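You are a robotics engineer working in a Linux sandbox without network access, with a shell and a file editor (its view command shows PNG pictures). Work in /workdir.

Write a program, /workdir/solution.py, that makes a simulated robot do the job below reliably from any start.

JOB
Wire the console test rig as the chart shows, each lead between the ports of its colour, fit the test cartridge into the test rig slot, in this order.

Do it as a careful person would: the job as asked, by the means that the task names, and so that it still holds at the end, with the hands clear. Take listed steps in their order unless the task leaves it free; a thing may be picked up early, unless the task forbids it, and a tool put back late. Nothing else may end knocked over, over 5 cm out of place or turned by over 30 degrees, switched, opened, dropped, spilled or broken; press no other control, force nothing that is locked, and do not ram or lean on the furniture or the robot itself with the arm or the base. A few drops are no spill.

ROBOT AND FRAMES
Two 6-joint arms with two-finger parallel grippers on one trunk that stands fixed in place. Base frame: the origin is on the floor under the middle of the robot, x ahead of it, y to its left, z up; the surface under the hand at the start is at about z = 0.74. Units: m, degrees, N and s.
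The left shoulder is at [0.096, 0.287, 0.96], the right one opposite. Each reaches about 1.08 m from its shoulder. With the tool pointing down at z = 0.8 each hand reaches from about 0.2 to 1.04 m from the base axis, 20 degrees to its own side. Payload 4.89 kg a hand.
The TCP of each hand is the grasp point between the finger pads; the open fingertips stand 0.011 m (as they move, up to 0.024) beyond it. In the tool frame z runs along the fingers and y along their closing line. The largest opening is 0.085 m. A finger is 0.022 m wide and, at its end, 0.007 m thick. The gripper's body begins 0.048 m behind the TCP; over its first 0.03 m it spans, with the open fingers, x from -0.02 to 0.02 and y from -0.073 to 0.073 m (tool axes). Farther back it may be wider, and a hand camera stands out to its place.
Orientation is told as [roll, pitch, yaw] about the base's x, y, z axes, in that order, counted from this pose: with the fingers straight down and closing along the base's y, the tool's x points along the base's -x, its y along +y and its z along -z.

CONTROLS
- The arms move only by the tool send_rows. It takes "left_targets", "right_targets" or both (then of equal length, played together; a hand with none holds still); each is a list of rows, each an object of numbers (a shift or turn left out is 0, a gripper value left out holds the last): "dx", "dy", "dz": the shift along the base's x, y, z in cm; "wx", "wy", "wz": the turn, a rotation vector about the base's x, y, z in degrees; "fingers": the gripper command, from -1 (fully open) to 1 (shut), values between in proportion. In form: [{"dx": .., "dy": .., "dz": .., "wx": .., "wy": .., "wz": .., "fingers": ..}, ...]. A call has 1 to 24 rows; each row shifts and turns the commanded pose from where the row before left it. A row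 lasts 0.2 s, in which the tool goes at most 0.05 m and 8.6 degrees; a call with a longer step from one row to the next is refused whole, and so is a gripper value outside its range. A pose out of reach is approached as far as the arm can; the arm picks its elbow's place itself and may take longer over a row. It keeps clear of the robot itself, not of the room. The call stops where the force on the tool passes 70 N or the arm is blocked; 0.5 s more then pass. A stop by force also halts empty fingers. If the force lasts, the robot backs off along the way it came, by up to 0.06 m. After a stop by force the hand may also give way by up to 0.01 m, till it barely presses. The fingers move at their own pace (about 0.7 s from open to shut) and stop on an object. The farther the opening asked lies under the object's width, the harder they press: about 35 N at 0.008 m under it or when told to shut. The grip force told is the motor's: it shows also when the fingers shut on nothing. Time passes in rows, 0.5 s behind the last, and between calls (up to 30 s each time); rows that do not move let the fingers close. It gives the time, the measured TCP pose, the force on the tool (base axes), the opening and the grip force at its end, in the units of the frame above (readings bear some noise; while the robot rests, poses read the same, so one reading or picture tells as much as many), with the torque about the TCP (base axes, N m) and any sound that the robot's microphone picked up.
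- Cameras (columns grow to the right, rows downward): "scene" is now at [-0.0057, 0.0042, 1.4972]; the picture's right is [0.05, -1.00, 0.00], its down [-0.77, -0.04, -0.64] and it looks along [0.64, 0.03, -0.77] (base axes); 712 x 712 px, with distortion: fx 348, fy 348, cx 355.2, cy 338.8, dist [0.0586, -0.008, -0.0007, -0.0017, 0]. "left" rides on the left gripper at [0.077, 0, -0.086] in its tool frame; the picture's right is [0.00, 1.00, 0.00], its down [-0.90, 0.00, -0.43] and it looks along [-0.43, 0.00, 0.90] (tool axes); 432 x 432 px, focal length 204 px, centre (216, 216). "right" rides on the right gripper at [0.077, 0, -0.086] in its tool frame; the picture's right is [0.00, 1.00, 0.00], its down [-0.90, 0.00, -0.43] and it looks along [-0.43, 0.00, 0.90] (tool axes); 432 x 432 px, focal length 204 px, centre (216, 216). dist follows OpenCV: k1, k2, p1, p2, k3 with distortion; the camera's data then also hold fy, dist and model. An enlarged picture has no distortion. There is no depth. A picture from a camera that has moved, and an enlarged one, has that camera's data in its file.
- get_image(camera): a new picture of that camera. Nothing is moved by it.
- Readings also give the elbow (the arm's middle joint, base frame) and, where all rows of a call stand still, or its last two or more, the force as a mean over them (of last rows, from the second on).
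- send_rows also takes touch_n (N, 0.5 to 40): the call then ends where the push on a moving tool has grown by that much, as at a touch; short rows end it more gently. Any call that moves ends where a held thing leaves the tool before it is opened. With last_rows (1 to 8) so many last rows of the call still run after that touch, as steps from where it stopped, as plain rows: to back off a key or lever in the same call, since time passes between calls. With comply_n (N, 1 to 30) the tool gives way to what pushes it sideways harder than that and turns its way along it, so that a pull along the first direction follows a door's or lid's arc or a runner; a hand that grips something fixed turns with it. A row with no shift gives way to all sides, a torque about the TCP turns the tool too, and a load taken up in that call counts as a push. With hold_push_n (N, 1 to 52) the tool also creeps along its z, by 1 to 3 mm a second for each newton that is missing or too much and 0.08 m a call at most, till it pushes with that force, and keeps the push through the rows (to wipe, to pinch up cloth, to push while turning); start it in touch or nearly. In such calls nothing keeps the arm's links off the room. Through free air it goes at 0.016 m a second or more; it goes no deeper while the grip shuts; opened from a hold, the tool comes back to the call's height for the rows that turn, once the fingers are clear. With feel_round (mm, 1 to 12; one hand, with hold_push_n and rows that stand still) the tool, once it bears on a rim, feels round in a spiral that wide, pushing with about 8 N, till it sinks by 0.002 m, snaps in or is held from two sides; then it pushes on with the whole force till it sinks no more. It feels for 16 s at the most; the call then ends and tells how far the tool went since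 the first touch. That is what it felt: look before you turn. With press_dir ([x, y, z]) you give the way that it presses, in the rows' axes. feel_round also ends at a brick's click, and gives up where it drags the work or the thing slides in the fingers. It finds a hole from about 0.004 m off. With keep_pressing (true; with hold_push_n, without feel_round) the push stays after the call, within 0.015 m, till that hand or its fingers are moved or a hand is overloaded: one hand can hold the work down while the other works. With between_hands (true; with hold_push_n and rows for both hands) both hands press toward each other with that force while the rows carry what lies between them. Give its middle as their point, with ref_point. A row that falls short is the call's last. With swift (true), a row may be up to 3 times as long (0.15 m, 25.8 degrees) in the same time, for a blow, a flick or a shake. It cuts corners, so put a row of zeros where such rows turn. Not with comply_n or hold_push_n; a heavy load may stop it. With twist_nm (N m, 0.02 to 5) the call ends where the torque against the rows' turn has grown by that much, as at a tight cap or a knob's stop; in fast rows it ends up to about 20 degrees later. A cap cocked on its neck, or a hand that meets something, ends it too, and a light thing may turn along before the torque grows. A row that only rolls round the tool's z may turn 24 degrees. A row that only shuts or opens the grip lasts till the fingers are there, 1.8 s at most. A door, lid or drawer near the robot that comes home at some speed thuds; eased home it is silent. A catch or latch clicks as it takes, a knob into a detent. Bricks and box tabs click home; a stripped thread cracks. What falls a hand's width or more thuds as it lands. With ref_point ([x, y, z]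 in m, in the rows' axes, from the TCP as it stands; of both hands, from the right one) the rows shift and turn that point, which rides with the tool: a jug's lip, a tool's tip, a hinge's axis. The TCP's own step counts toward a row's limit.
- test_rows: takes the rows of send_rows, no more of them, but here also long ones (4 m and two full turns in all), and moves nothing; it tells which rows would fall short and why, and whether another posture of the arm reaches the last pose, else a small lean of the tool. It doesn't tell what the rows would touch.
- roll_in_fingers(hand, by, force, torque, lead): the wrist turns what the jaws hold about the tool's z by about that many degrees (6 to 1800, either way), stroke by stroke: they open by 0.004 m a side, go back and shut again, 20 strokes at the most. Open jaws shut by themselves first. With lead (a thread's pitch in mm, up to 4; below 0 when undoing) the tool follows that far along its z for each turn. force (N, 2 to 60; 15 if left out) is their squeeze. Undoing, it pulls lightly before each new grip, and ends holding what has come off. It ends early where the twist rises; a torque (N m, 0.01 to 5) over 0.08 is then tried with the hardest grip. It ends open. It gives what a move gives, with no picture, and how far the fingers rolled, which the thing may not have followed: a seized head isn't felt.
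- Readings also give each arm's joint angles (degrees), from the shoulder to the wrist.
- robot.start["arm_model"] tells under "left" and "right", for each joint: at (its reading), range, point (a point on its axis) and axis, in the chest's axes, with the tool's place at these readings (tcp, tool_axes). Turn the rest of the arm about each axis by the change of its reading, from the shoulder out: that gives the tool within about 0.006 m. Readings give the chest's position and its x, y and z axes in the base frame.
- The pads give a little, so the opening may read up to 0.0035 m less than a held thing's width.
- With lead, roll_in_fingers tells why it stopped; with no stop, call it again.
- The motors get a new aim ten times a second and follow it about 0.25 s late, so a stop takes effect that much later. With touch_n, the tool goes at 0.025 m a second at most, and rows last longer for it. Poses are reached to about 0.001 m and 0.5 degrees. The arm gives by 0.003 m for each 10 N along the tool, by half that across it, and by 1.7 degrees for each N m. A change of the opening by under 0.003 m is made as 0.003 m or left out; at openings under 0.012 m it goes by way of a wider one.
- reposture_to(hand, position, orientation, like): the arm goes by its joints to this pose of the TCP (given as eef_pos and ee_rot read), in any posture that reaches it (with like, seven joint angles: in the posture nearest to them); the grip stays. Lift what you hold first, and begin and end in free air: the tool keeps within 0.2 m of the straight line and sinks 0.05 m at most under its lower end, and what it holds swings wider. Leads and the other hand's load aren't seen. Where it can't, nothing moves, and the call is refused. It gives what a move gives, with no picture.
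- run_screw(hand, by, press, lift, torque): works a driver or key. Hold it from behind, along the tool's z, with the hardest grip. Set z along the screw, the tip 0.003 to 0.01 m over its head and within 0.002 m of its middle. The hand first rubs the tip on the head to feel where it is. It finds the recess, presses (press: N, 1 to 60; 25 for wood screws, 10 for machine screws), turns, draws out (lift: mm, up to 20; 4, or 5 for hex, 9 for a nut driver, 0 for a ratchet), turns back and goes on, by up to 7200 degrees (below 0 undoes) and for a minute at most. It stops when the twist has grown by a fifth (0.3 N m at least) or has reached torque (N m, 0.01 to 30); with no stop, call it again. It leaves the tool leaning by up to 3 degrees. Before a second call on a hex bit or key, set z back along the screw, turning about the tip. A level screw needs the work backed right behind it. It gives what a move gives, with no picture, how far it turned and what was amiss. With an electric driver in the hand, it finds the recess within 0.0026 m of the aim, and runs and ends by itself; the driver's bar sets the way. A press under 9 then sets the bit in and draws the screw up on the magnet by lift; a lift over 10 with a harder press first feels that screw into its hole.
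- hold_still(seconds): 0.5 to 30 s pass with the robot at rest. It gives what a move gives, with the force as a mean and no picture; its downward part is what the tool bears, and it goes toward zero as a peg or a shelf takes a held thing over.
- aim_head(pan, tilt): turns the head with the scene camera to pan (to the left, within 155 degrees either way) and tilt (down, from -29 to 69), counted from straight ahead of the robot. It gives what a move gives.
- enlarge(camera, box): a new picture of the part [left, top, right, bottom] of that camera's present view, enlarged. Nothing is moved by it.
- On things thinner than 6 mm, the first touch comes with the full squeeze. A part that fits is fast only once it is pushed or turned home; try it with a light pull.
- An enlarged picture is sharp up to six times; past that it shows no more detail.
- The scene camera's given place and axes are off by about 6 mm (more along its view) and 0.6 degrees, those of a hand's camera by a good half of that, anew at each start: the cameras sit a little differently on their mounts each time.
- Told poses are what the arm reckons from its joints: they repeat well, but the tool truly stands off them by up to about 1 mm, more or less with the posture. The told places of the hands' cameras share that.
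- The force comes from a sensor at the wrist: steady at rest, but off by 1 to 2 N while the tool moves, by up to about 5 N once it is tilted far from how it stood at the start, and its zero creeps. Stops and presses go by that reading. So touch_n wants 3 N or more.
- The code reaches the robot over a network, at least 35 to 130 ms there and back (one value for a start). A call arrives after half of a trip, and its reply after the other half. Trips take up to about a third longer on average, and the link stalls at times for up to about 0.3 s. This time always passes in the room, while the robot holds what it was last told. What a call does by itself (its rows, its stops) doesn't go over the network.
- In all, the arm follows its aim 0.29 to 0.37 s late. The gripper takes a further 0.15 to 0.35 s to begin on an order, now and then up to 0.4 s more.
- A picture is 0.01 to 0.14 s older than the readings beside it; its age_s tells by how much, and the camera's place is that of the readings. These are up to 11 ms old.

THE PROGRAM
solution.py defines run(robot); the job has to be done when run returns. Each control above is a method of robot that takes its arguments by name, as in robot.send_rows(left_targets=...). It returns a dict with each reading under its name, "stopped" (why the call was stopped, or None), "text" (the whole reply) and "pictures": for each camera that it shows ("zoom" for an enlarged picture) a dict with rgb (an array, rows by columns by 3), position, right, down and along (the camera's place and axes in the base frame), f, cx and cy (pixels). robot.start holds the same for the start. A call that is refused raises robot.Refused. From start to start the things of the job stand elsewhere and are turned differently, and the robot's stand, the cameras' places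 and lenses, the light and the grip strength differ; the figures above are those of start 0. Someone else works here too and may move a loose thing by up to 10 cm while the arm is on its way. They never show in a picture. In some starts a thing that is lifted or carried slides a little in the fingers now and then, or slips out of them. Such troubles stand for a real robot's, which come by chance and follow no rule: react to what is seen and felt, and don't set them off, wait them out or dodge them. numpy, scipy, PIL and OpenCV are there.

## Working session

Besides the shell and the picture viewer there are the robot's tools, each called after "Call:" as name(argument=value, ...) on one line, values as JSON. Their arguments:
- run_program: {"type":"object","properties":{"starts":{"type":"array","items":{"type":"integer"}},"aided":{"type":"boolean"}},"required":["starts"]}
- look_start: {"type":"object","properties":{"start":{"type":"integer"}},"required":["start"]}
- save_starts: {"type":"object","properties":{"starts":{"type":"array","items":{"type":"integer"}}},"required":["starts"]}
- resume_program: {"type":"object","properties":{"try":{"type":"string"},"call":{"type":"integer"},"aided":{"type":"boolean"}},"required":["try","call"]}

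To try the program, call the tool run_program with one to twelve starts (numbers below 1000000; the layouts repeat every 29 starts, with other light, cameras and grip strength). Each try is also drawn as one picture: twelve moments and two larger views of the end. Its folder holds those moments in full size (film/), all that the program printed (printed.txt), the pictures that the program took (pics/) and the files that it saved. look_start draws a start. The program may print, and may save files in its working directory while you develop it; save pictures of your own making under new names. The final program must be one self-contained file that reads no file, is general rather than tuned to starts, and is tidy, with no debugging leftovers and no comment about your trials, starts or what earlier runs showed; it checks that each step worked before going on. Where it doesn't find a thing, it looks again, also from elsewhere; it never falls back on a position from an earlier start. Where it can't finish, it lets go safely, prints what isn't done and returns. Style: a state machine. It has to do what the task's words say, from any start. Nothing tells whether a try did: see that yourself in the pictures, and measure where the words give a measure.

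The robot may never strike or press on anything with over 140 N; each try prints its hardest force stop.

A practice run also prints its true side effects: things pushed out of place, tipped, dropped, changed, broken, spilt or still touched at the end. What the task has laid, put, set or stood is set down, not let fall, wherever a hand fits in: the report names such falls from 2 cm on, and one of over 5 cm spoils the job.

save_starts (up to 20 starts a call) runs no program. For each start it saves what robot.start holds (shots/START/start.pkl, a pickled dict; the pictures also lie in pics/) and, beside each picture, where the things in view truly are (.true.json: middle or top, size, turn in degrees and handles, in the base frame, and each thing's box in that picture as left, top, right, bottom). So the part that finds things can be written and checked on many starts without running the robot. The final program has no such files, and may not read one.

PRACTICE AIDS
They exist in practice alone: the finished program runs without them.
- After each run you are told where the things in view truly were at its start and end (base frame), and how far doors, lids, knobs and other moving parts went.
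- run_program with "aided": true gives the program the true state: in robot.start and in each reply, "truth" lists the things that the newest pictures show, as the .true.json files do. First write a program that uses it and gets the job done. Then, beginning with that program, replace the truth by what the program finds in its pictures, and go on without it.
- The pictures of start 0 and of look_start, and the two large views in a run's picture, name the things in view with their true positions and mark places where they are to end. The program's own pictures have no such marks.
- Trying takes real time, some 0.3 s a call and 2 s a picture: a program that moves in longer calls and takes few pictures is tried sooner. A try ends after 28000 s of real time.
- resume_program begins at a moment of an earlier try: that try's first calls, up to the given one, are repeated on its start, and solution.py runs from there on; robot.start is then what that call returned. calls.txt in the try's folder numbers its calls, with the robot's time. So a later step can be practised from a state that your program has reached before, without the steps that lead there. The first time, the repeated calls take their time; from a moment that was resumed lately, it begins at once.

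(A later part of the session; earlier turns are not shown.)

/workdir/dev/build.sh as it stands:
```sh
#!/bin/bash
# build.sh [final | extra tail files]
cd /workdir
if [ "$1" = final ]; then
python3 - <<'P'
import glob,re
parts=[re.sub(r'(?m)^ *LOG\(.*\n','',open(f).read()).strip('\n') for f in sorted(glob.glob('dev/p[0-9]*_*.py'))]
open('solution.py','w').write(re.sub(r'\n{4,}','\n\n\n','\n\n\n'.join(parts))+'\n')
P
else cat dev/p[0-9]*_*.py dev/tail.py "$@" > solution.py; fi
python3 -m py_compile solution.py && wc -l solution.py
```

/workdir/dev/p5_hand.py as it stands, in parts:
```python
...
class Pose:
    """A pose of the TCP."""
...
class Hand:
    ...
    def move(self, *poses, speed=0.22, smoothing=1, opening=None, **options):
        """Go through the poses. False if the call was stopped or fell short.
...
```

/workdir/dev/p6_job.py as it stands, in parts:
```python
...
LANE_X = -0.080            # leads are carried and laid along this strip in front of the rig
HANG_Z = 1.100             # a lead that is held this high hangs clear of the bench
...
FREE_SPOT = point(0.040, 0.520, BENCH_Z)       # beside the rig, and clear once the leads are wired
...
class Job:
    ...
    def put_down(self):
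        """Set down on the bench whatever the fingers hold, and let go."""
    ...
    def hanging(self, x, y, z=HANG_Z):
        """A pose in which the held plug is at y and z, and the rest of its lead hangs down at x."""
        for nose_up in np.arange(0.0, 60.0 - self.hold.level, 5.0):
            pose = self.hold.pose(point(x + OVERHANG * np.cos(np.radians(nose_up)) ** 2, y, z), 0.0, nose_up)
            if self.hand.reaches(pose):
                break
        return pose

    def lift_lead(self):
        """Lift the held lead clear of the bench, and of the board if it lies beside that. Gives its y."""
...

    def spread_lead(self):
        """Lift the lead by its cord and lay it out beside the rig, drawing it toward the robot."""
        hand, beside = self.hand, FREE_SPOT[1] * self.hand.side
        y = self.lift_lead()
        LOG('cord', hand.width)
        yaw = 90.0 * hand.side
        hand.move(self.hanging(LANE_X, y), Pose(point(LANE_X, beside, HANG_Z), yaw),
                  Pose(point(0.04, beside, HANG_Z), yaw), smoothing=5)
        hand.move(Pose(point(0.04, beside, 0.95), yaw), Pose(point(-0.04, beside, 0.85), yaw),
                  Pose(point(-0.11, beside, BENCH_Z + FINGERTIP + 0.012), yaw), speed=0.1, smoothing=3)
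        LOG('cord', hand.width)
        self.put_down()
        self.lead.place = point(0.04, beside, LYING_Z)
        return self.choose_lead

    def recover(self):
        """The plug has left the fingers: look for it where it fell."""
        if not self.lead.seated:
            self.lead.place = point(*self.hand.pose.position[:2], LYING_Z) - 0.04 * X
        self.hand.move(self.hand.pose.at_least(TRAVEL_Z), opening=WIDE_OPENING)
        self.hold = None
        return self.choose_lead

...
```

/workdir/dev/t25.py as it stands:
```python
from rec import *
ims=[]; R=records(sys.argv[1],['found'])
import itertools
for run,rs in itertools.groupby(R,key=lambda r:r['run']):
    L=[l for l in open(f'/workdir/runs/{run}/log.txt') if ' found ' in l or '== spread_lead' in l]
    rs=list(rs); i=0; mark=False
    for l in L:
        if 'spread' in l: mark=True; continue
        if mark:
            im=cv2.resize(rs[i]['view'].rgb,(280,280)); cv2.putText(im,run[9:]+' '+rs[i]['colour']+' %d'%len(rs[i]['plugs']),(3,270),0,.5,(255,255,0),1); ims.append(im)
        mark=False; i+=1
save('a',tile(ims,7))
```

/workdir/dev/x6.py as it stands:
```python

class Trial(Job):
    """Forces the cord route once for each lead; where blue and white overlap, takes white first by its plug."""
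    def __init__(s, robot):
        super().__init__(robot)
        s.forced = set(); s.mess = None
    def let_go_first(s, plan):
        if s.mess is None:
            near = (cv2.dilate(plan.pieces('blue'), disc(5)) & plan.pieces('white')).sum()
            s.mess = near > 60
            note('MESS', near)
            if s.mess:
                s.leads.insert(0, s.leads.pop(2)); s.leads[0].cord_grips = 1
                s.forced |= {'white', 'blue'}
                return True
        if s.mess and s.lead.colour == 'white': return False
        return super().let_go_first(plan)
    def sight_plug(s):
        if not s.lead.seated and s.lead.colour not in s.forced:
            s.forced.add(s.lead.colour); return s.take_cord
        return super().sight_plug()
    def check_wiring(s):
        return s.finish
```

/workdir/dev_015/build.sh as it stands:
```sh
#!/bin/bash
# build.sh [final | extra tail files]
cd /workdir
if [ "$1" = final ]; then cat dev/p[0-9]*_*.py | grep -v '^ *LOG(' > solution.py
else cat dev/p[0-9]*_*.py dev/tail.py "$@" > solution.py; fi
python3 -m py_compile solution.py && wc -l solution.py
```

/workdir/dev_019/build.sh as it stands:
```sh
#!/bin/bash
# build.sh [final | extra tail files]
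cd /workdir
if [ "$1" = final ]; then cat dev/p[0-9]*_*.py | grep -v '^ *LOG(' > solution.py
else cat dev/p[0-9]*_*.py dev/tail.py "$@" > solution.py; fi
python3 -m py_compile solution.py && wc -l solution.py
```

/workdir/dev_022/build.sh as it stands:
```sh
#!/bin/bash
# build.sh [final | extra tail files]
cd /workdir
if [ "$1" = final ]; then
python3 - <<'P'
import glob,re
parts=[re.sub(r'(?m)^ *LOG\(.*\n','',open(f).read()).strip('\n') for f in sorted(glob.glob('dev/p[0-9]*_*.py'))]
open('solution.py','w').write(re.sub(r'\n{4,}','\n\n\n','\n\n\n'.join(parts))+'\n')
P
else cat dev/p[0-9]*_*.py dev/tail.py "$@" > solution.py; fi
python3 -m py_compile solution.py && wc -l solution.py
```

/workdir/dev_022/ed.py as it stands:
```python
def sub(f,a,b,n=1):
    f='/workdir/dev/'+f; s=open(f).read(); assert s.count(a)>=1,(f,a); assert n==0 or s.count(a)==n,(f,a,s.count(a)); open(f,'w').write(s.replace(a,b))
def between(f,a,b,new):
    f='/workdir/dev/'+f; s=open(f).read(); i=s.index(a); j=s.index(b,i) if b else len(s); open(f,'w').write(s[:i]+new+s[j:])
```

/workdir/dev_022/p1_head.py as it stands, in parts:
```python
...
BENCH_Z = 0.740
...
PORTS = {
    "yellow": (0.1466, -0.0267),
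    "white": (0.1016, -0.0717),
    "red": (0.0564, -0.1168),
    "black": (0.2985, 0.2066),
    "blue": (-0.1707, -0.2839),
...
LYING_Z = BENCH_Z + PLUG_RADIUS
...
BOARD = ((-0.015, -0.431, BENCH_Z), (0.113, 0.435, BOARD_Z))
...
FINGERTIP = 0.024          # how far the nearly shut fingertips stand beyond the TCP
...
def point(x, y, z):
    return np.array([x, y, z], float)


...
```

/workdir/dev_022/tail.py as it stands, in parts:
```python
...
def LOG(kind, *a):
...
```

View /workdir/tmp/a.png

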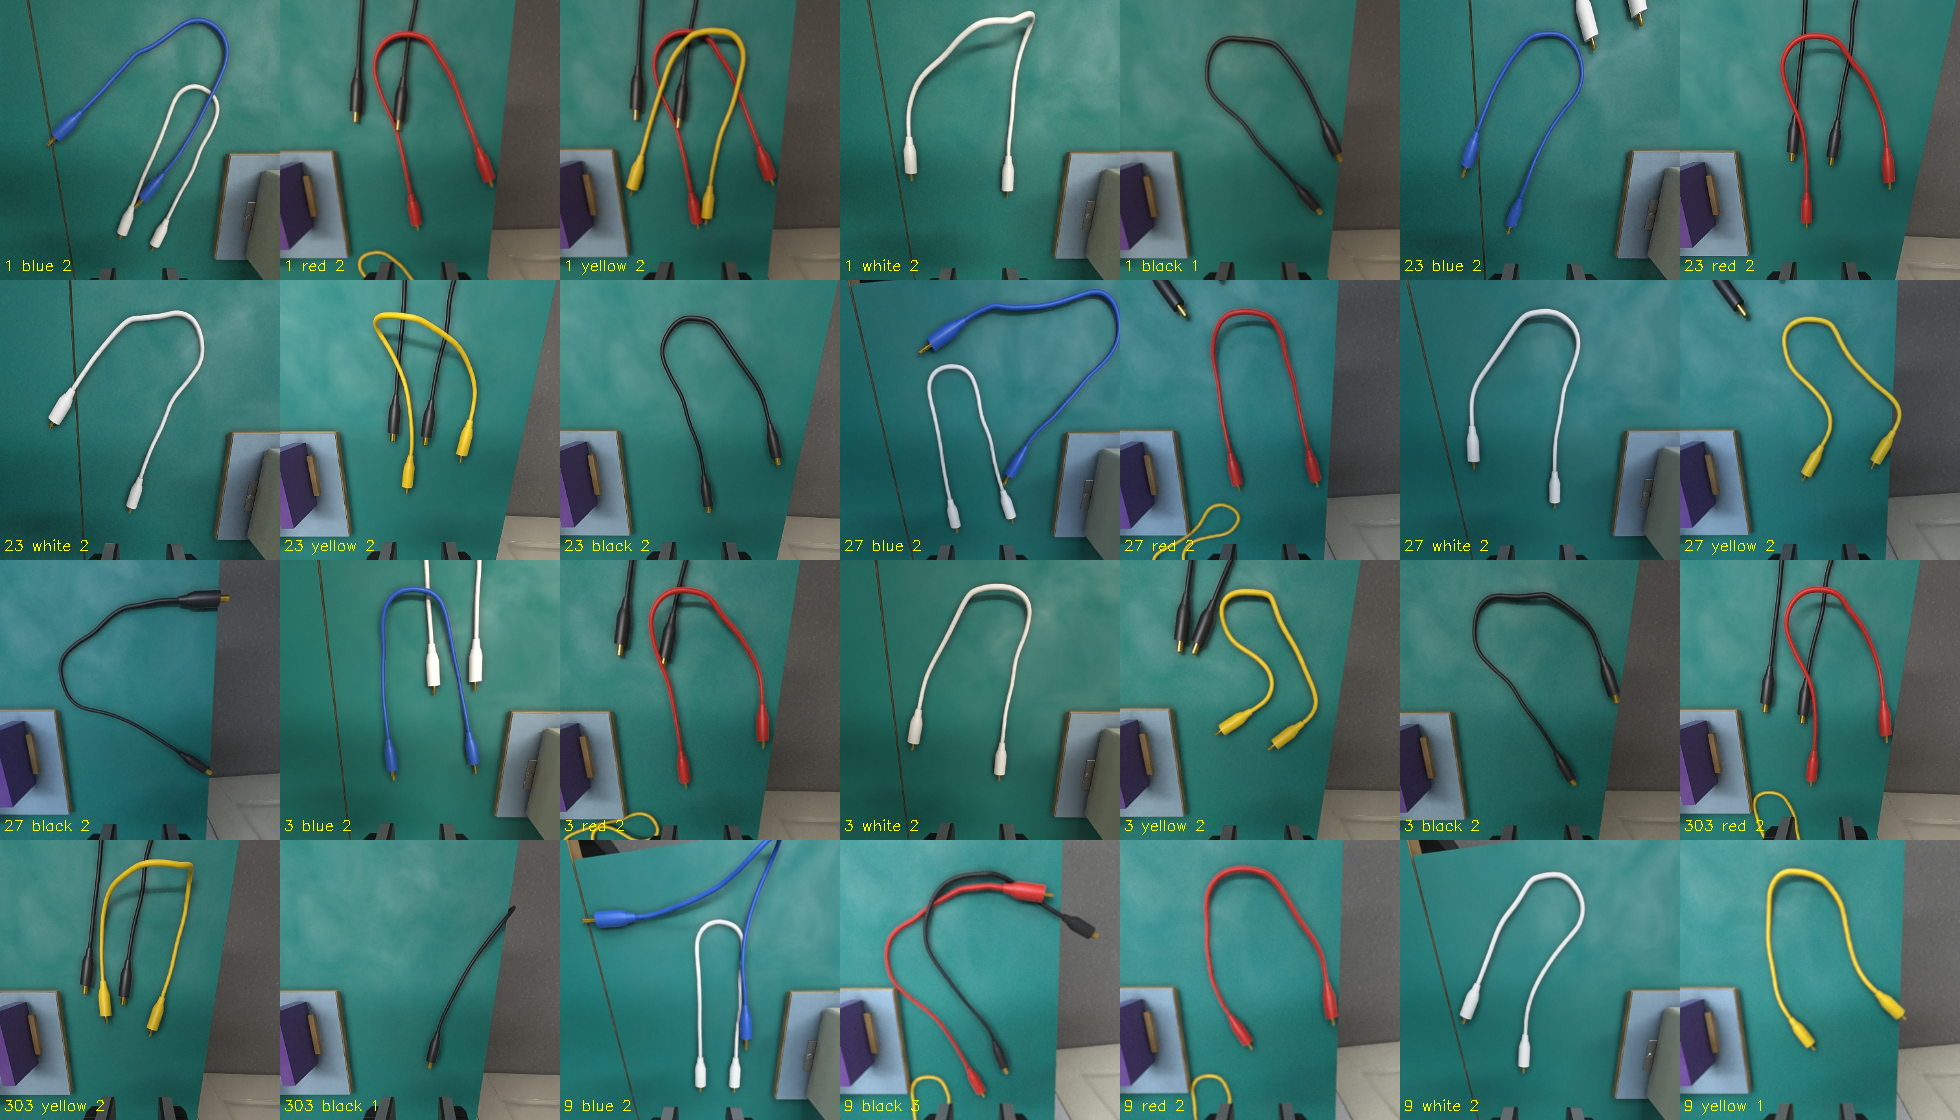

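```bash
cd /workdir/dev && python3 - <<'E'
from ed import *
between('p6_job.py','    def spread_lead(self):','    def recover(self):','''    def spread_lead(self):
        """Lift the lead by its cord and lay it out beside the rig, drawing it toward the robot."""
        hand, beside = self.hand, FREE_SPOT[1] * self.hand.side
        y = self.lift_lead()
        LOG('cord', hand.width)
        hand.move(*(self.hanging(*place) for place in ((LANE_X, y), (LANE_X, beside), (-0.03, beside))), smoothing=5)
        laying = ((0.03, 0.95), (-0.04, 0.85), (-0.11, BENCH_Z + FINGERTIP + 0.012))
        hand.move(*(Pose(point(x, beside, z)) for x, z in laying), speed=0.1, smoothing=3)
        LOG('cord', hand.width)
        self.put_down()
        self.lead.place = point(0.04, beside, LYING_Z)
        return self.choose_lead

''')
E
cat > x7.py <<'E'

class Trial(Job):
    """Resumed after the white lead is wired."""
    def __init__(s, robot):
        pics = {n: robot.get_image(camera=n)['pictures'][n] for n in ('left', 'right')}
        robot.start = dict(robot.start, pictures=pics)
        super().__init__(robot)
        s.leads[2].seated = list(PORTS['white'])
E
cd .. && dev/build.sh dev/x7.py
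```

```text
1784 solution.py
```

Call:
resume_program(try="022_start303", call=81, aided=true)

```text
start 303: the program ran to its end; ended at 590 s after 266 calls; force stops 0; side effects: none; picture: runs/024_start303/film.png
truly, at the start (base frame, m): patch lead middle [0.533, 0.497, 0.743]; power plug middle [0.629, 0.501, 0.746], turned -100.0 degrees; power plug middle [0.622, 0.46, 0.746], turned -100.0 degrees; patch lead middle [0.538, 0.556, 0.743]; phono plug middle [0.631, 0.577, 0.746], turned -90.0 degrees; phono plug middle [0.631, 0.535, 0.746], turned -90.0 degrees; patch lead middle [0.799, 0.466, 0.743]; phono plug middle [0.88, 0.514, 0.746], turned -69.0 degrees; phono plug middle [0.895, 0.475, 0.746], turned -69.0 degrees; patch lead middle [0.566, -0.545, 0.743]; phono plug middle [0.655, -0.509, 0.746], turned -81.0 degrees; phono plug middle [0.661, -0.551, 0.746], turned -81.0 degrees; patch lead middle [0.642, -0.539, 0.744]; monitor plug middle [0.739, -0.514, 0.746], turned -99.0 degrees; monitor plug middle [0.733, -0.556, 0.746], turned -99.0 degrees; test cartridge middle [0.688, 0.391, 0.785], turned 2.0 degrees
truly, at the end (base frame, m): patch lead middle [0.561, 0.245, 0.762]; power plug middle [0.648, 0.295, 0.783], turned -88.0 degrees; power plug middle [0.651, 0.203, 0.783], turned -88.0 degrees; patch lead middle [0.595, -0.036, 0.769]; phono plug middle [0.663, -0.119, 0.784], turned -90.0 degrees; phono plug middle [0.657, 0.052, 0.784], turned -85.0 degrees; patch lead middle [0.578, 0.055, 0.763]; phono plug middle [0.653, 0.143, 0.783], turned -87.0 degrees; phono plug middle [0.66, -0.03, 0.784], turned -89.0 degrees; patch lead middle [0.61, 0.017, 0.764]; phono plug middle [0.661, -0.075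, 0.783], turned -89.0 degrees; phono plug middle [0.655, 0.098, 0.784], turned -88.0 degrees; patch lead middle [0.583, -0.245, 0.764]; monitor plug middle [0.668, -0.174, 0.784], turned -88.0 degrees; monitor plug middle [0.672, -0.287, 0.784], turned -88.0 degrees; test cartridge middle [0.723, 0.13, 0.847], turned -88.0 degrees
Done: the rig is wired and the cartridge is fitted.
{'survey': 1, 'find_plug': 9, 'sight_plug': 8, 'take_plug': 8, 'push_plug': 9, 'find_cartridge': 1}
```

```bash
cd /workdir && sed 's/Pose(position=array(//; s/np.float64//g' runs/024_start303/log.txt | cut -c1-170 | sed -n 1,50p; dev/build.sh dev/x6.py
```

```text
  2   0.0 == survey  
  6 138.3 == calibrate  
 16 155.2 calib left [ 0.6719 -0.0045 -0.0006] 2.1 [ 2.   4.7 -7.9  0.8 -1.   2.4] 15 [ 0.2 12.4]
 28 177.1 calib right [ 0.6719 -0.0052 -0.0004] 2.13 [ 0.4  2.6 -0.7 -3.   2.7 -3.6] 16 [ 0.4 12.3]
 36 184.2 spot blue [-0.0304 -0.4466  0.746 ]
 36 184.2 spot red [-0.0057  0.5774  0.746 ]
 36 184.2 spot white None
 36 184.2 spot yellow [0.2512 0.4689 0.746 ]
 36 184.2 spot black [-0.0198  0.4597  0.746 ]
 36 184.2 == choose_lead  
 36 184.2 == find_plug blue 
 38 188.8 found ['(-0.030,-0.444,0.7460 y-58 p0.0 s1.06) room 0/24', '(-0.069,-0.433,0.7460 y-97 p0.0 s1.03) room 32/24'] None
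 38 188.8 == take_cord blue right
 40 190.1 stretches 9
 43 196.2 settle [-1.7 -0.4  1.3] [ 0.1  0.  -0. ]
 45 199.8 cord [-0.0731, -0.3225,  0.7663]), yaw=(-86.09830082391656), pitch=(20.0)) 0.0023 [ 0.0006 -0.0002  0.0004]
 45 199.8 == spread_lead blue right
 46 203.8 cord 0.0023
 48 212.8 cord 0.0023
 50 215.5 == choose_lead blue right
 50 215.5 == find_plug blue right
 52 217.6 found ['(0.014,-0.532,0.7460 y3 p0.0 s0.99) room 24/17', '(0.006,-0.521,0.7460 y-25 p0.0 s0.97) room 16/24'] None
 52 217.6 == sight_plug blue right
 54 220.0 close (0.007,-0.522,0.7466 y-25 p1.9 s0.97) 1 1 err[ 0.8 -2.7  0.3] dyaw -0.0 dpitch 1.9 (true 0)
 54 220.0 == take_plug blue right
 56 222.1 settle [ 0.5 -0.5  0.8] [-0.1  0.   0.1]
 61 229.6 gripped err[ 0.8 -2.7  0.3] dyaw -0.0 dpitch 1.9 (true 0) footing [16. 24.] off [0.1 0.4 0.7] w 0.0125 hold [-15.4   0.   25.8] 15.0
 61 229.6 == lay_lead blue right
 64 239.6 == check_hold blue right
 66 242.5 inhand moved [-1.1 -0.  -0.3] p -1.3 (-6.2) 1 1 err[-0.  -0.1 -1.1] dyaw -1.1 dpitch -0.2 (true -6) w 0.0121 port -0.1707 -1
 66 242.5 == sight_port blue right
 68 245.5 port [ 0.5 -0.1  0. ]
 68 245.5 == push_plug blue right
 70 248.5 settle [-0.9  1.  -0.8] [-0.  -0.2 -0.1]
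 72 251.9 pushed  [-13.6   0.5  -0.4] [-1.   0.  -0.3]
 74 254.7 == check_hold blue right
 76 257.6 inhand moved [-1. -0.  1.] p 3.3 (-3.0) 1 1 err[-0.8  0.4 -0.4] dyaw 0.0 dpitch -1.0 (true -2) w 0.0121 port -0.1707 -1
 76 257.6 == sight_port blue right
 78 260.6 port [0.2 0.1 0. ]
 78 260.6 == push_plug blue right
 80 263.6 settle [ 0.1 -0.2  0.9] [ 0.  0. -0.]
 82 269.7 heard snap
 82 269.7 STOP stopped in row 5 (right hand): it sank and bears again, or is held from two sides; the commanded pose is now the measured one
 82 269.7 pushed  snap [-1.   1.8 -1.2] [-1.2  0.6  0. ]
 83 271.3 == release_plug blue right
 85 274.0 == choose_lead blue right
 85 274.0 == find_plug blue right
 87 276.7 found ['(-0.065,-0.424,0.7460 y-76 p0.0 s1.06) room 0/24'] None
 87 276.7 == sight_plug blue right
 89 280.6 close (-0.066,-0.424,0.7461 y-75 p0.4 s1.06) 1 1 err[ 2.2 -2.2 -0.2] dyaw -0.3 dpitch 0.4 (true 0)
1799 solution.py
```

Call:
run_program(starts=[13,2,21,28,7], aided=true)

```text
start 13: the program ran to its end; ended at 419 s after 285 calls; force stops 0; side effects: none; picture: runs/025_start13/film.png
truly, at the start (base frame, m): patch lead middle [0.533, 0.497, 0.743]; power plug middle [0.629, 0.501, 0.746], turned -100.0 degrees; power plug middle [0.622, 0.46, 0.746], turned -100.0 degrees; patch lead middle [0.538, 0.556, 0.743]; phono plug middle [0.631, 0.577, 0.746], turned -90.0 degrees; phono plug middle [0.631, 0.535, 0.746], turned -90.0 degrees; patch lead middle [0.799, 0.466, 0.743]; phono plug middle [0.88, 0.514, 0.746], turned -69.0 degrees; phono plug middle [0.895, 0.475, 0.746], turned -69.0 degrees; patch lead middle [0.566, -0.545, 0.743]; phono plug middle [0.655, -0.509, 0.746], turned -81.0 degrees; phono plug middle [0.661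, -0.551, 0.746], turned -81.0 degrees; patch lead middle [0.642, -0.539, 0.744]; monitor plug middle [0.739, -0.514, 0.746], turned -99.0 degrees; monitor plug middle [0.733, -0.556, 0.746], turned -99.0 degrees; test cartridge middle [0.688, 0.391, 0.785], turned 2.0 degrees
truly, at the end (base frame, m): patch lead middle [0.533, 0.497, 0.743]; power plug middle [0.629, 0.501, 0.746], turned -100.0 degrees; power plug middle [0.622, 0.46, 0.746], turned -100.0 degrees; patch lead middle [0.59, 0.521, 0.748]; phono plug middle [0.683, 0.531, 0.747], turned 94.0 degrees; phono plug middle [0.68, 0.513, 0.746], turned 87.0 degrees; patch lead middle [0.799, 0.466, 0.743]; phono plug middle [0.88, 0.514, 0.746], turned -69.0 degrees; phono plug middle [0.895, 0.475, 0.746], turned -69.0 degrees; patch lead middle [0.598, 0.02, 0.765]; phono plug middle [0.662, -0.075, 0.784], turned -88.0 degrees; phono plug middle [0.655, 0.098, 0.783], turned -88.0 degrees; patch lead middle [0.583, -0.243, 0.762]; monitor plug middle [0.668, -0.174, 0.784], turned -88.0 degrees; monitor plug middle [0.672, -0.287, 0.784], turned -88.0 degrees; test cartridge middle [0.688, 0.391, 0.785], turned 2.0 degrees
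Stopped, as no red plug could be found and taken. Not done: the red lead, the yellow lead, the black lead, the cartridge.
{'survey': 1, 'find_plug': 18, 'sight_plug': 13, 'take_plug': 12, 'push_plug': 4, 'put_down': 8}

start 2: the program ran to its end; ended at 632 s after 376 calls; force stops 0; side effects: none; picture: runs/025_start2/film.png
truly, at the start (base frame, m): patch lead middle [0.597, 0.512, 0.743]; power plug middle [0.688, 0.541, 0.746], turned -85.0 degrees; power plug middle [0.692, 0.499, 0.746], turned -85.0 degrees; patch lead middle [0.606, 0.604, 0.743]; phono plug middle [0.698, 0.628, 0.746], turned -88.0 degrees; phono plug middle [0.7, 0.586, 0.746], turned -88.0 degrees; patch lead middle [0.896, 0.516, 0.743]; phono plug middle [0.991, 0.516, 0.746], turned -103.0 degrees; phono plug middle [0.982, 0.475, 0.746], turned -103.0 degrees; patch lead middle [0.551, -0.465, 0.743]; phono plug middle [0.644, -0.442, 0.746], turned -88.0 degrees; phono plug middle [0.645, -0.483, 0.746], turned -88.0 degrees; patch lead middle [0.713, -0.468, 0.743]; monitor plug middle [0.807, -0.444, 0.746], turned -118.0 degrees; monitor plug middle [0.787, -0.481, 0.746], turned -118.0 degrees; test cartridge middle [0.733, 0.428, 0.785], turned 0.0 degrees
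truly, at the end (base frame, m): patch lead middle [0.601, 0.299, 0.77]; power plug middle [0.689, 0.333, 0.784], turned -91.0 degrees; power plug middle [0.689, 0.241, 0.783], turned 90.0 degrees; patch lead middle [0.613, 0.01, 0.789]; phono plug middle [0.688, 0.091, 0.784], turned -90.0 degrees; phono plug middle [0.688, -0.082, 0.784], turned 89.0 degrees; patch lead middle [0.644, 0.553, 0.753]; phono plug middle [0.748, 0.546, 0.747], turned 80.0 degrees; phono plug middle [0.722, 0.558, 0.746], turned 90.0 degrees; patch lead middle [0.626, 0.052, 0.782]; phono plug middle [0.688, -0.036, 0.783], turned 88.0 degrees; phono plug middle [0.688, 0.136, 0.783], turned -69.0 degrees; patch lead middle [0.647, -0.177, 0.767]; monitor plug middle [0.69, -0.136, 0.784], turned 90.0 degrees; monitor plug middle [0.69, -0.249, 0.784], turned 90.0 degrees; test cartridge middle [0.733, 0.428, 0.785], turned 0.0 degrees
Stopped, as no yellow plug could be found and taken. Not done: the yellow lead, the cartridge.
{'survey': 1, 'find_plug': 21, 'sight_plug': 17, 'take_plug': 12, 'push_plug': 8, 'put_down': 4}

start 21: the program ran to its end; ended at 798 s after 473 calls; force stops 1, the hardest at 70 N; side effects: none; picture: runs/025_start21/film.png
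truly, at the start (base frame, m): patch lead middle [0.443, 0.415, 0.743]; power plug middle [0.533, 0.448, 0.746], turned -83.0 degrees; power plug middle [0.538, 0.406, 0.746], turned -83.0 degrees; patch lead middle [0.332, 0.491, 0.74]; phono plug middle [0.424, 0.515, 0.746], turned -88.0 degrees; phono plug middle [0.426, 0.473, 0.746], turned -88.0 degrees; patch lead middle [0.588, 0.451, 0.743]; phono plug middle [0.667, 0.485, 0.746], turned -80.0 degrees; phono plug middle [0.674, 0.443, 0.746], turned -80.0 degrees; patch lead middle [0.42, -0.533, 0.743]; phono plug middle [0.515, -0.528, 0.746], turned -100.0 degrees; phono plug middle [0.508, -0.569, 0.746], turned -100.0 degrees; patch lead middle [0.535, -0.521, 0.743]; monitor plug middle [0.633, -0.52, 0.746], turned -101.0 degrees; monitor plug middle [0.624, -0.561, 0.746], turned -101.0 degrees; test cartridge middle [0.583, 0.334, 0.785], turned 1.0 degrees
truly, at the end (base frame, m): patch lead middle [0.462, 0.194, 0.779]; power plug middle [0.545, 0.145, 0.783], turned 94.0 degrees; power plug middle [0.542, 0.237, 0.783], turned 88.0 degrees; patch lead middle [0.487, -0.094, 0.772]; phono plug middle [0.552, -0.176, 0.784], turned -92.0 degrees; phono plug middle [0.548, -0.005, 0.784], turned -87.0 degrees; patch lead middle [0.475, -0.005, 0.765]; phono plug middle [0.546, 0.085, 0.784], turned -87.0 degrees; phono plug middle [0.55, -0.087, 0.784], turned -91.0 degrees; patch lead middle [0.472, -0.04, 0.77]; phono plug middle [0.551, -0.132, 0.783], turned -90.0 degrees; phono plug middle [0.547, 0.04, 0.783], turned 94.0 degrees; patch lead middle [0.494, -0.292, 0.763]; monitor plug middle [0.559, -0.344, 0.784], turned 92.0 degrees; monitor plug middle [0.556, -0.231, 0.784],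 turned 92.0 degrees; test cartridge middle [0.584, 0.334, 0.785], turned 1.0 degrees
Done: the rig is wired and the cartridge is fitted.
{'survey': 1, 'find_plug': 27, 'sight_plug': 25, 'take_plug': 20, 'push_plug': 12, 'put_down': 8, 'recover': 2}

start 28: the program ran to its end; ended at 456 s after 298 calls; force stops 0; side effects: none; picture: runs/025_start28/film.png
truly, at the start (base frame, m): patch lead middle [0.55, 0.624, 0.741]; power plug middle [0.64, 0.592, 0.746], turned -118.0 degrees; power plug middle [0.619, 0.557, 0.746], turned -122.0 degrees; patch lead middle [0.642, 0.65, 0.743]; phono plug middle [0.734, 0.675, 0.746], turned -88.0 degrees; phono plug middle [0.736, 0.633, 0.746], turned -88.0 degrees; patch lead middle [0.963, 0.57, 0.743]; phono plug middle [1.053, 0.602, 0.746], turned -84.0 degrees; phono plug middle [1.058, 0.56, 0.746], turned -83.0 degrees; patch lead middle [0.58, -0.422, 0.743]; phono plug middle [0.662, -0.373, 0.746], turned -72.0 degrees; phono plug middle [0.675, -0.413, 0.746], turned -72.0 degrees; patch lead middle [0.766, -0.444, 0.743]; monitor plug middle [0.858, -0.412, 0.746], turned -83.0 degrees; monitor plug middle [0.863, -0.454, 0.746], turned -83.0 degrees; test cartridge middle [0.792, 0.497, 0.785], turned -1.0 degrees
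truly, at the end (base frame, m): patch lead middle [0.664, 0.358, 0.768]; power plug middle [0.747, 0.403, 0.784], turned 89.0 degrees; power plug middle [0.746, 0.31, 0.784], turned 90.0 degrees; patch lead middle [0.7, 0.633, 0.746]; phono plug middle [0.791, 0.644, 0.747], turned 89.0 degrees; phono plug middle [0.794, 0.625, 0.746], turned 92.0 degrees; patch lead middle [0.963, 0.57, 0.743]; phono plug middle [1.053, 0.602, 0.746], turned -84.0 degrees; phono plug middle [1.058, 0.56, 0.746], turned -83.0 degrees; patch lead middle [0.58, -0.422, 0.743]; phono plug middle [0.662, -0.373, 0.746], turned -72.0 degrees; phono plug middle [0.675, -0.413, 0.746], turned -72.0 degrees; patch lead middle [0.653, -0.117, 0.777]; monitor plug middle [0.744, -0.066, 0.784], turned -90.0 degrees; monitor plug middle [0.744, -0.179, 0.784], turned 89.0 degrees; test cartridge middle [0.792, 0.497, 0.785], turned -1.0 degrees
Stopped, as no red plug could be found and taken. Not done: the red lead, the white lead, the yellow lead, the cartridge.
{'survey': 1, 'find_plug': 17, 'sight_plug': 13, 'take_plug': 10, 'push_plug': 4, 'put_down': 6}

start 7: the program ran to its end; ended at 541 s after 343 calls; force stops 0; side effects: none; picture: runs/025_start7/film.png
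truly, at the start (base frame, m): patch lead middle [0.563, 0.428, 0.743]; power plug middle [0.658, 0.441, 0.746], turned -95.0 degrees; power plug middle [0.654, 0.399, 0.746], turned -95.0 degrees; patch lead middle [0.556, 0.501, 0.743]; phono plug middle [0.648, 0.522, 0.746], turned -90.0 degrees; phono plug middle [0.648, 0.48, 0.746], turned -90.0 degrees; patch lead middle [0.796, 0.46, 0.743]; phono plug middle [0.886, 0.489, 0.746], turned -85.0 degrees; phono plug middle [0.89, 0.447, 0.746], turned -85.0 degrees; patch lead middle [0.542, -0.559, 0.745]; phono plug middle [0.635, -0.538, 0.746], turned -88.0 degrees; phono plug middle [0.636, -0.571, 0.746], turned -90.0 degrees; patch lead middle [0.615, -0.58, 0.743]; monitor plug middle [0.713, -0.573, 0.746], turned -98.0 degrees; monitor plug middle [0.706, -0.614, 0.746], turned -97.0 degrees; test cartridge middle [0.711, 0.318, 0.785], turned -1.0 degrees
truly, at the end (base frame, m): patch lead middle [0.563, 0.428, 0.743]; power plug middle [0.658, 0.442, 0.746], turned -95.0 degrees; power plug middle [0.654, 0.399, 0.746], turned -95.0 degrees; patch lead middle [0.61, 0.431, 0.745]; phono plug middle [0.71, 0.425, 0.747], turned -92.0 degrees; phono plug middle [0.692, 0.435, 0.746], turned -73.0 degrees; patch lead middle [0.627, 0.46, 0.747]; phono plug middle [0.721, 0.46, 0.746], turned -87.0 degrees; phono plug middle [0.718, 0.475, 0.746], turned -82.0 degrees; patch lead middle [0.601, -0.057, 0.772]; phono plug middle [0.66, 0.027, 0.783], turned -91.0 degrees; phono plug middle [0.657, -0.146, 0.784], turned -92.0 degrees; patch lead middle [0.566, -0.311, 0.775]; monitor plug middle [0.655, -0.358, 0.784], turned 89.0 degrees; monitor plug middle [0.657, -0.245, 0.784], turned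 93.0 degrees; test cartridge middle [0.711, 0.318, 0.785], turned -1.0 degrees
Stopped, as no yellow plug could be found and taken. Not done: the yellow lead, the red lead, the black lead, the cartridge.
{'survey': 1, 'find_plug': 21, 'sight_plug': 14, 'take_plug': 10, 'push_plug': 4, 'put_down': 6}
```

```bash
cd /workdir && for s in 13 21; do echo "== $s"; grep -h "found\|gripped\|STOP\|put_down\|recover\|spread_lead" runs/025_start$s/log.txt | grep -v "it sank" | sed 's/Pose(position=array(//; s/np.float64//g; s/,0.7460//g; s/ p0.0//g' | cut -c1-150 | sed -n 9,44p; done; cd dev; python3 t25.py 025
```

```text
== 13
100 161.1 gripped err[ 1.1 -1.1 -1.2] dyaw -0.2 dpitch 0.8 (true 0) footing [ 0. 24.] off [ 0.9 -0.3  0.7] w 0.0125 hold [-15.3   0.   25.6] 14.9
116 193.6 found ['(-0.092,-0.422 y-98 s1.07) room 0/24'] None
122 203.8 gripped err[ 0.3 -0.2 -1.3] dyaw -0.1 dpitch 0.4 (true 0) footing [ 0. 24.] off [0.2 0.5 0.6] w 0.0122 hold [-15.8   0.   25.6] 15.0
137 227.8 found ['(-0.003,0.581 y-2 s1.06) room 0/24', '(-0.005,0.539 y-2 s1.05) room 0/24'] None
144 237.0 == spread_lead red left
151 254.3 found ['(0.036,0.522 y-2 s1.05) room 0/0', '(0.043,0.502 y-11 s1.04) room 0/0'] None
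157 260.8 gripped err[1.7 0.7 0.1] dyaw 0.3 dpitch 0.2 (true 3) footing [ 0. 17.] off [-0.2 -0.7 10.9] w 0.0 hold [-14.5   0.   31.5] 5.0
157 260.8 == put_down red left
161 265.4 found ['(0.036,0.523 y-0 s1.05) room 0/0', '(0.043,0.503 y-11 s1.04) room 0/0'] None
167 272.5 gripped err[ 1.7 -0.   0.7] dyaw -0.4 dpitch -0.3 (true 0) footing [ 0. 17.] off [ 0.7 -0.3 10.7] w 0.0 hold [-14.2   0.   31. ] 5.4
167 272.5 == put_down red left
171 276.7 found ['(0.035,0.523 y1 s1.05) room 0/0', '(0.042,0.502 y-12 s1.05) room 0/0'] None
177 283.9 gripped err[1.7 1.1 0.3] dyaw 1.1 dpitch 0.3 (true 4) footing [ 0. 17.] off [ 0.1 -0.4 10.8] w 0.0 hold [-14.    0.   31.5] 5.0
177 283.9 == put_down red left
181 288.2 found ['(0.042,0.502 y-12 s1.06) room 0/0', '(0.035,0.524 y2 s1.05) room 0/0'] None
187 295.6 gripped err[ 1.1 -0.2  0.7] dyaw -0.0 dpitch -0.1 (true 0) footing [ 0. 17.] off [ 0.2  0.  10.7] w 0.0 hold [-14.8   0.   31. ] 5.1
187 295.6 == put_down red left
191 300.1 found ['(0.035,0.523 y2 s1.06) room 0/0', '(0.042,0.501 y-13 s1.05) room 0/0'] None
198 308.8 == spread_lead red left
205 325.3 found ['(0.047,0.531 y1 s1.03) room 0/0', '(0.043,0.514 y-2 s1.03) room 0/0'] None
211 332.3 gripped err[1.1 0.8 0.7] dyaw 0.6 dpitch -1.0 (true 0) footing [ 0. 17.] off [-0.1 -0.6 10.7] w 0.0 hold [-15.   0.  31.] 6.1
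211 332.3 == put_down red left
215 336.5 found ['(0.042,0.516 y-3 s1.01) room 0/0', '(0.046,0.533 y3 s1.01) room 0/0'] None
221 343.5 gripped err[2.4 0.4 0.3] dyaw 1.5 dpitch 0.8 (true 3) footing [ 0. 17.] off [ 0.   0.1 10.9] w 0.0 hold [-14.5   0.   31.4] 4.7
221 343.5 == put_down red left
225 348.0 found ['(0.042,0.515 y-4 s1.04) room 0/0', '(0.046,0.533 y2 s1.04) room 0/0'] None
231 354.4 gripped err[ 2.2 -0.3  0. ] dyaw 0.1 dpitch 0.1 (true 2) footing [ 0. 17.] off [ 0.6  0.  11.2] w 0.0 hold [-13.9   0.   31.6] 5.2
231 354.4 == put_down red left
235 358.8 found ['(0.046,0.533 y2 s1.06) room 0/0', '(0.042,0.515 y-5 s1.05) room 0/0'] None
241 365.4 gripped err[ 1.4 -0.2  0.7] dyaw 0.5 dpitch 0.0 (true 0) footing [ 0. 17.] off [ 0.6 -0.2 10.9] w 0.0 hold [-14.4   0.   31.2] 5.1
241 365.4 == put_down red left
245 369.4 found ['(0.047,0.534 y2 s1.06) room 0/0', '(0.042,0.515 y-5 s1.04) room 0/0'] None
284 416.0 found ['(0.046,0.533 y2 s1.05) room 0/0', '(0.042,0.515 y-5 s1.04) room 0/0'] None
== 21
100 175.1 found ['(-0.120,0.191 y79 s1.07) room 0/24'] None
106 184.6 gripped err[ 0.8 -0.4  0.4] dyaw 0.2 dpitch -1.9 (true 0) footing [ 0. 24.] off [-0.4 -0.9  0.2] w 0.0124 hold [-16.7   0.   20.8] 7.3
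120 207.3 found ['(0.069,-0.463 y-13 s1.05) room 0/24', '(0.064,-0.495 y-8 s1.05) room 0/24'] None
127 217.0 == spread_lead blue right
134 234.0 found ['(0.040,-0.529 y-2 s0.86) room 0/0', '(0.049,-0.515 y3 s0.84) room 0/0'] None
140 240.6 gripped err[ 2.  -0.5  1. ] dyaw -0.8 dpitch 0.8 (true 2) footing [ 0. 17.] off [-0.   0.2 12.2] w 0.0 hold [-12.    0.   36.7] 14.8
140 240.6 == put_down blue right
144 245.2 found ['(0.040,-0.528 y-2 s0.86) room 0/0', '(0.049,-0.514 y2 s0.84) room 0/0'] None
150 252.3 gripped err[ 1.2 -0.6  0.6] dyaw -0.2 dpitch 0.5 (true 0) footing [ 0. 17.] off [-0.3  0.2 10.8] w 0.0 hold [-12.8   0.   35.5] 15.1
150 252.3 == put_down blue right
154 256.6 found ['(0.041,-0.527 y-3 s0.85) room 0/0', '(0.049,-0.514 y0 s0.84) room 0/0'] None
160 263.4 gripped err[1.5 0.1 0.2] dyaw -0.3 dpitch 1.4 (true 2) footing [ 0. 17.] off [-0.2  0.9 12. ] w 0.0 hold [-11.9   0.   36.8] 15.0
160 263.4 == put_down blue right
164 267.9 found ['(0.041,-0.527 y-5 s0.84) room 0/0', '(0.049,-0.514 y-2 s0.83) room 0/0'] None
170 275.6 gripped err[2.2 0.  0.9] dyaw 0.3 dpitch 1.3 (true 0) footing [ 0. 17.] off [-0.3 -0.5 11.2] w 0.0 hold [-12.6   0.   35.8] 14.9
170 275.6 == put_down blue right
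174 280.5 found ['(0.041,-0.528 y-6 s0.87) room 0/0', '(0.049,-0.514 y-1 s0.84) room 0/0'] None
181 289.7 == spread_lead blue right
188 307.5 found ['(0.052,-0.503 y4 s0.94) room 56/24', '(0.057,-0.520 y-4 s0.92) room 0/0'] None
197 320.0 gripped err[1.3 0.  0.7] dyaw 0.5 dpitch 0.8 (true 0) footing [56. 24.] off [-48.9  -2.5   0.6] w 0.0043 hold [-62.3   0.   39.1] 15.2
197 320.0 == put_down blue right
201 324.7 found ['(0.056,-0.513 y-4 s0.87) room 40/24', '(0.051,-0.496 y7 s0.86) room 40/24'] None
210 338.4 gripped err[ 1.6 -0.6  0.8] dyaw 0.1 dpitch 0.6 (true 1) footing [40. 24.] off [-0.7 -0.7  2.3] w 0.0029 hold [-15.5   0.   27.5] 15.1
210 338.4 == put_down blue right
214 343.1 found ['(0.076,-0.476 y18 s1.03) room 48/24', '(0.084,-0.496 y3 s1.02) room 48/24'] None
223 357.3 STOP stopped in row 1 (right hand): the force on the tool passed its limit at 70 N (the readings are from after the stop); the commanded pos
223 357.3 gripped err[ 2.  -0.9 -0.1] dyaw 0.3 dpitch 0.6 (true 2) footing [48. 24.] off [-7.7 -0.   4. ] w 0.0023 hold [-21.9   0.   30.7] 13.8
223 357.3 == put_down blue right
227 362.4 found ['(0.110,-0.461 y17 s1.04) room 0/17', '(0.093,-0.437 y31 s1.03) room 0/17'] None
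233 371.0 gripped err[ 1.8 -0.7  0.6] dyaw -0.3 dpitch 0.7 (true 0) footing [ 0. 17.] off [ 0.2 -0.6  0.3] w 0.0124 hold [-15.4   0.   25.2] 14.8
249 403.1 found ['(-0.130,-0.387 y-94 s1.04) room 0/24'] None
255 413.3 gripped err[0.3 0.2 0.4] dyaw 0.0 dpitch 0.1 (true 0) footing [ 0. 24.] off [0.8 0.7 0.1] w 0.0124 hold [-16.2   0.   25.1] 15.0
270 437.0 found ['(-0.111,0.580 y0 s1.04) room 0/24', '(-0.111,0.538 y1 s1.04) room 0/24'] None
277 446.1 == spread_lead red left
284 464.3 found ['(-0.008,0.555 y12 s1.06) room 0/24', '(0.054,0.512 y11 s1.05) room 0/24'] None
290 472.8 gripped err[ 0.8 -1.2  0.3] dyaw 0.3 dpitch 0.4 (true 0) footing [ 0. 24.] off [-0.4  0.1  0.3] w 0.0124 hold [-16.3   0.   20.7] 5.0
```

View /workdir/tmp/a.png

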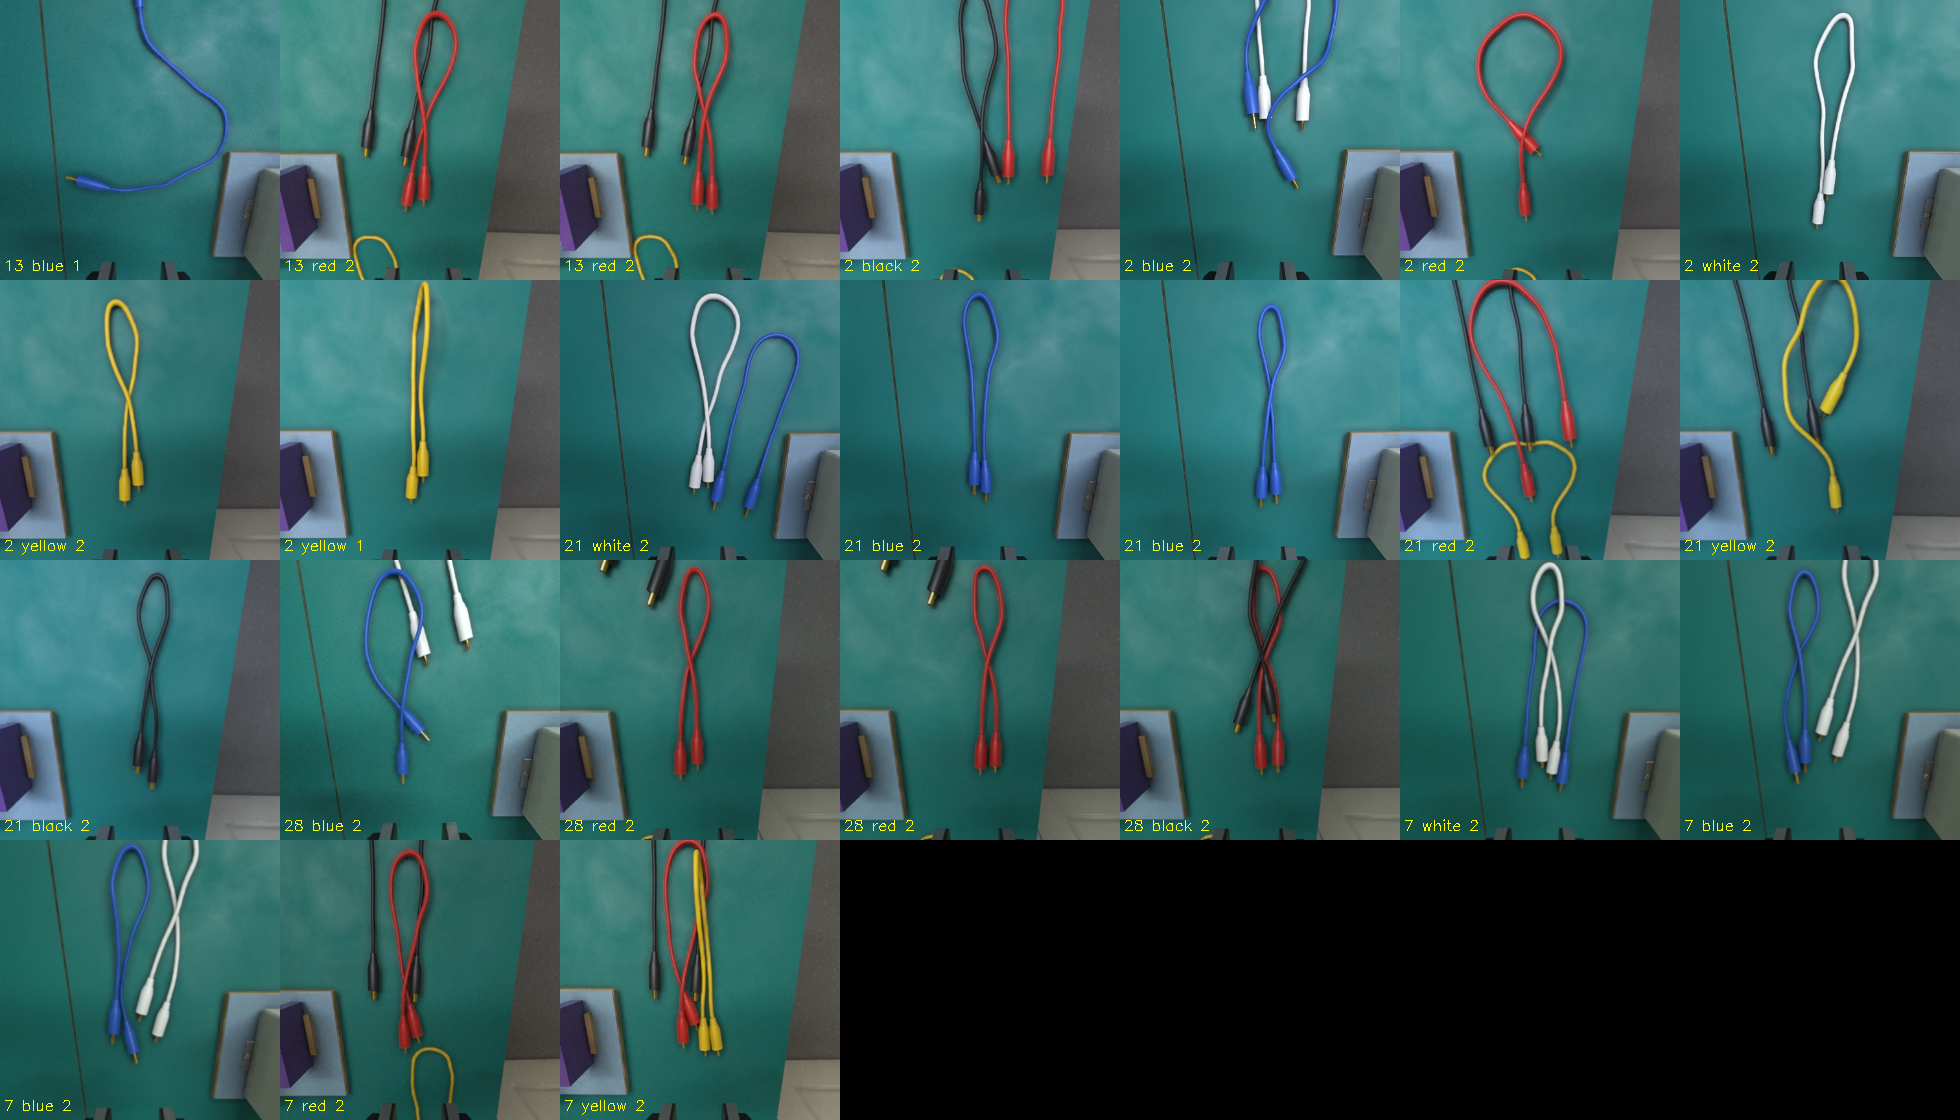

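```bash
cd /workdir/dev && python3 - <<'E'
from ed import *
between('p6_job.py','    def spread_lead(self):','    def recover(self):','''    def spread_lead(self):
        """Lift the lead by its cord and lay it out beside the rig, held aslant so that its plugs land apart."""
        hand = self.hand
        beside, yaw = (BOARD[1][1] + 0.065) * hand.side, 70.0 * hand.side
        y = self.lift_lead()
        LOG('cord', hand.width)
        carrying = [Pose(point(x, beside, HANG_Z), yaw) for x in (LANE_X, 0.04)]
        laying = [Pose(point(x, beside, z), yaw)
                  for x, z in ((0.04, 0.95), (-0.04, 0.85), (-0.11, BENCH_Z + FINGERTIP + 0.012))]
        hand.move(self.hanging(LANE_X, y), *carrying, smoothing=5)
        hand.move(*laying, speed=0.1, smoothing=3)
        LOG('cord', hand.width)
        self.put_down()
        self.lead.place = point(0.04, beside, LYING_Z)
        return self.choose_lead

''')
E
cd ..; dev/build.sh dev/x6.py
```

```text
1802 solution.py
```

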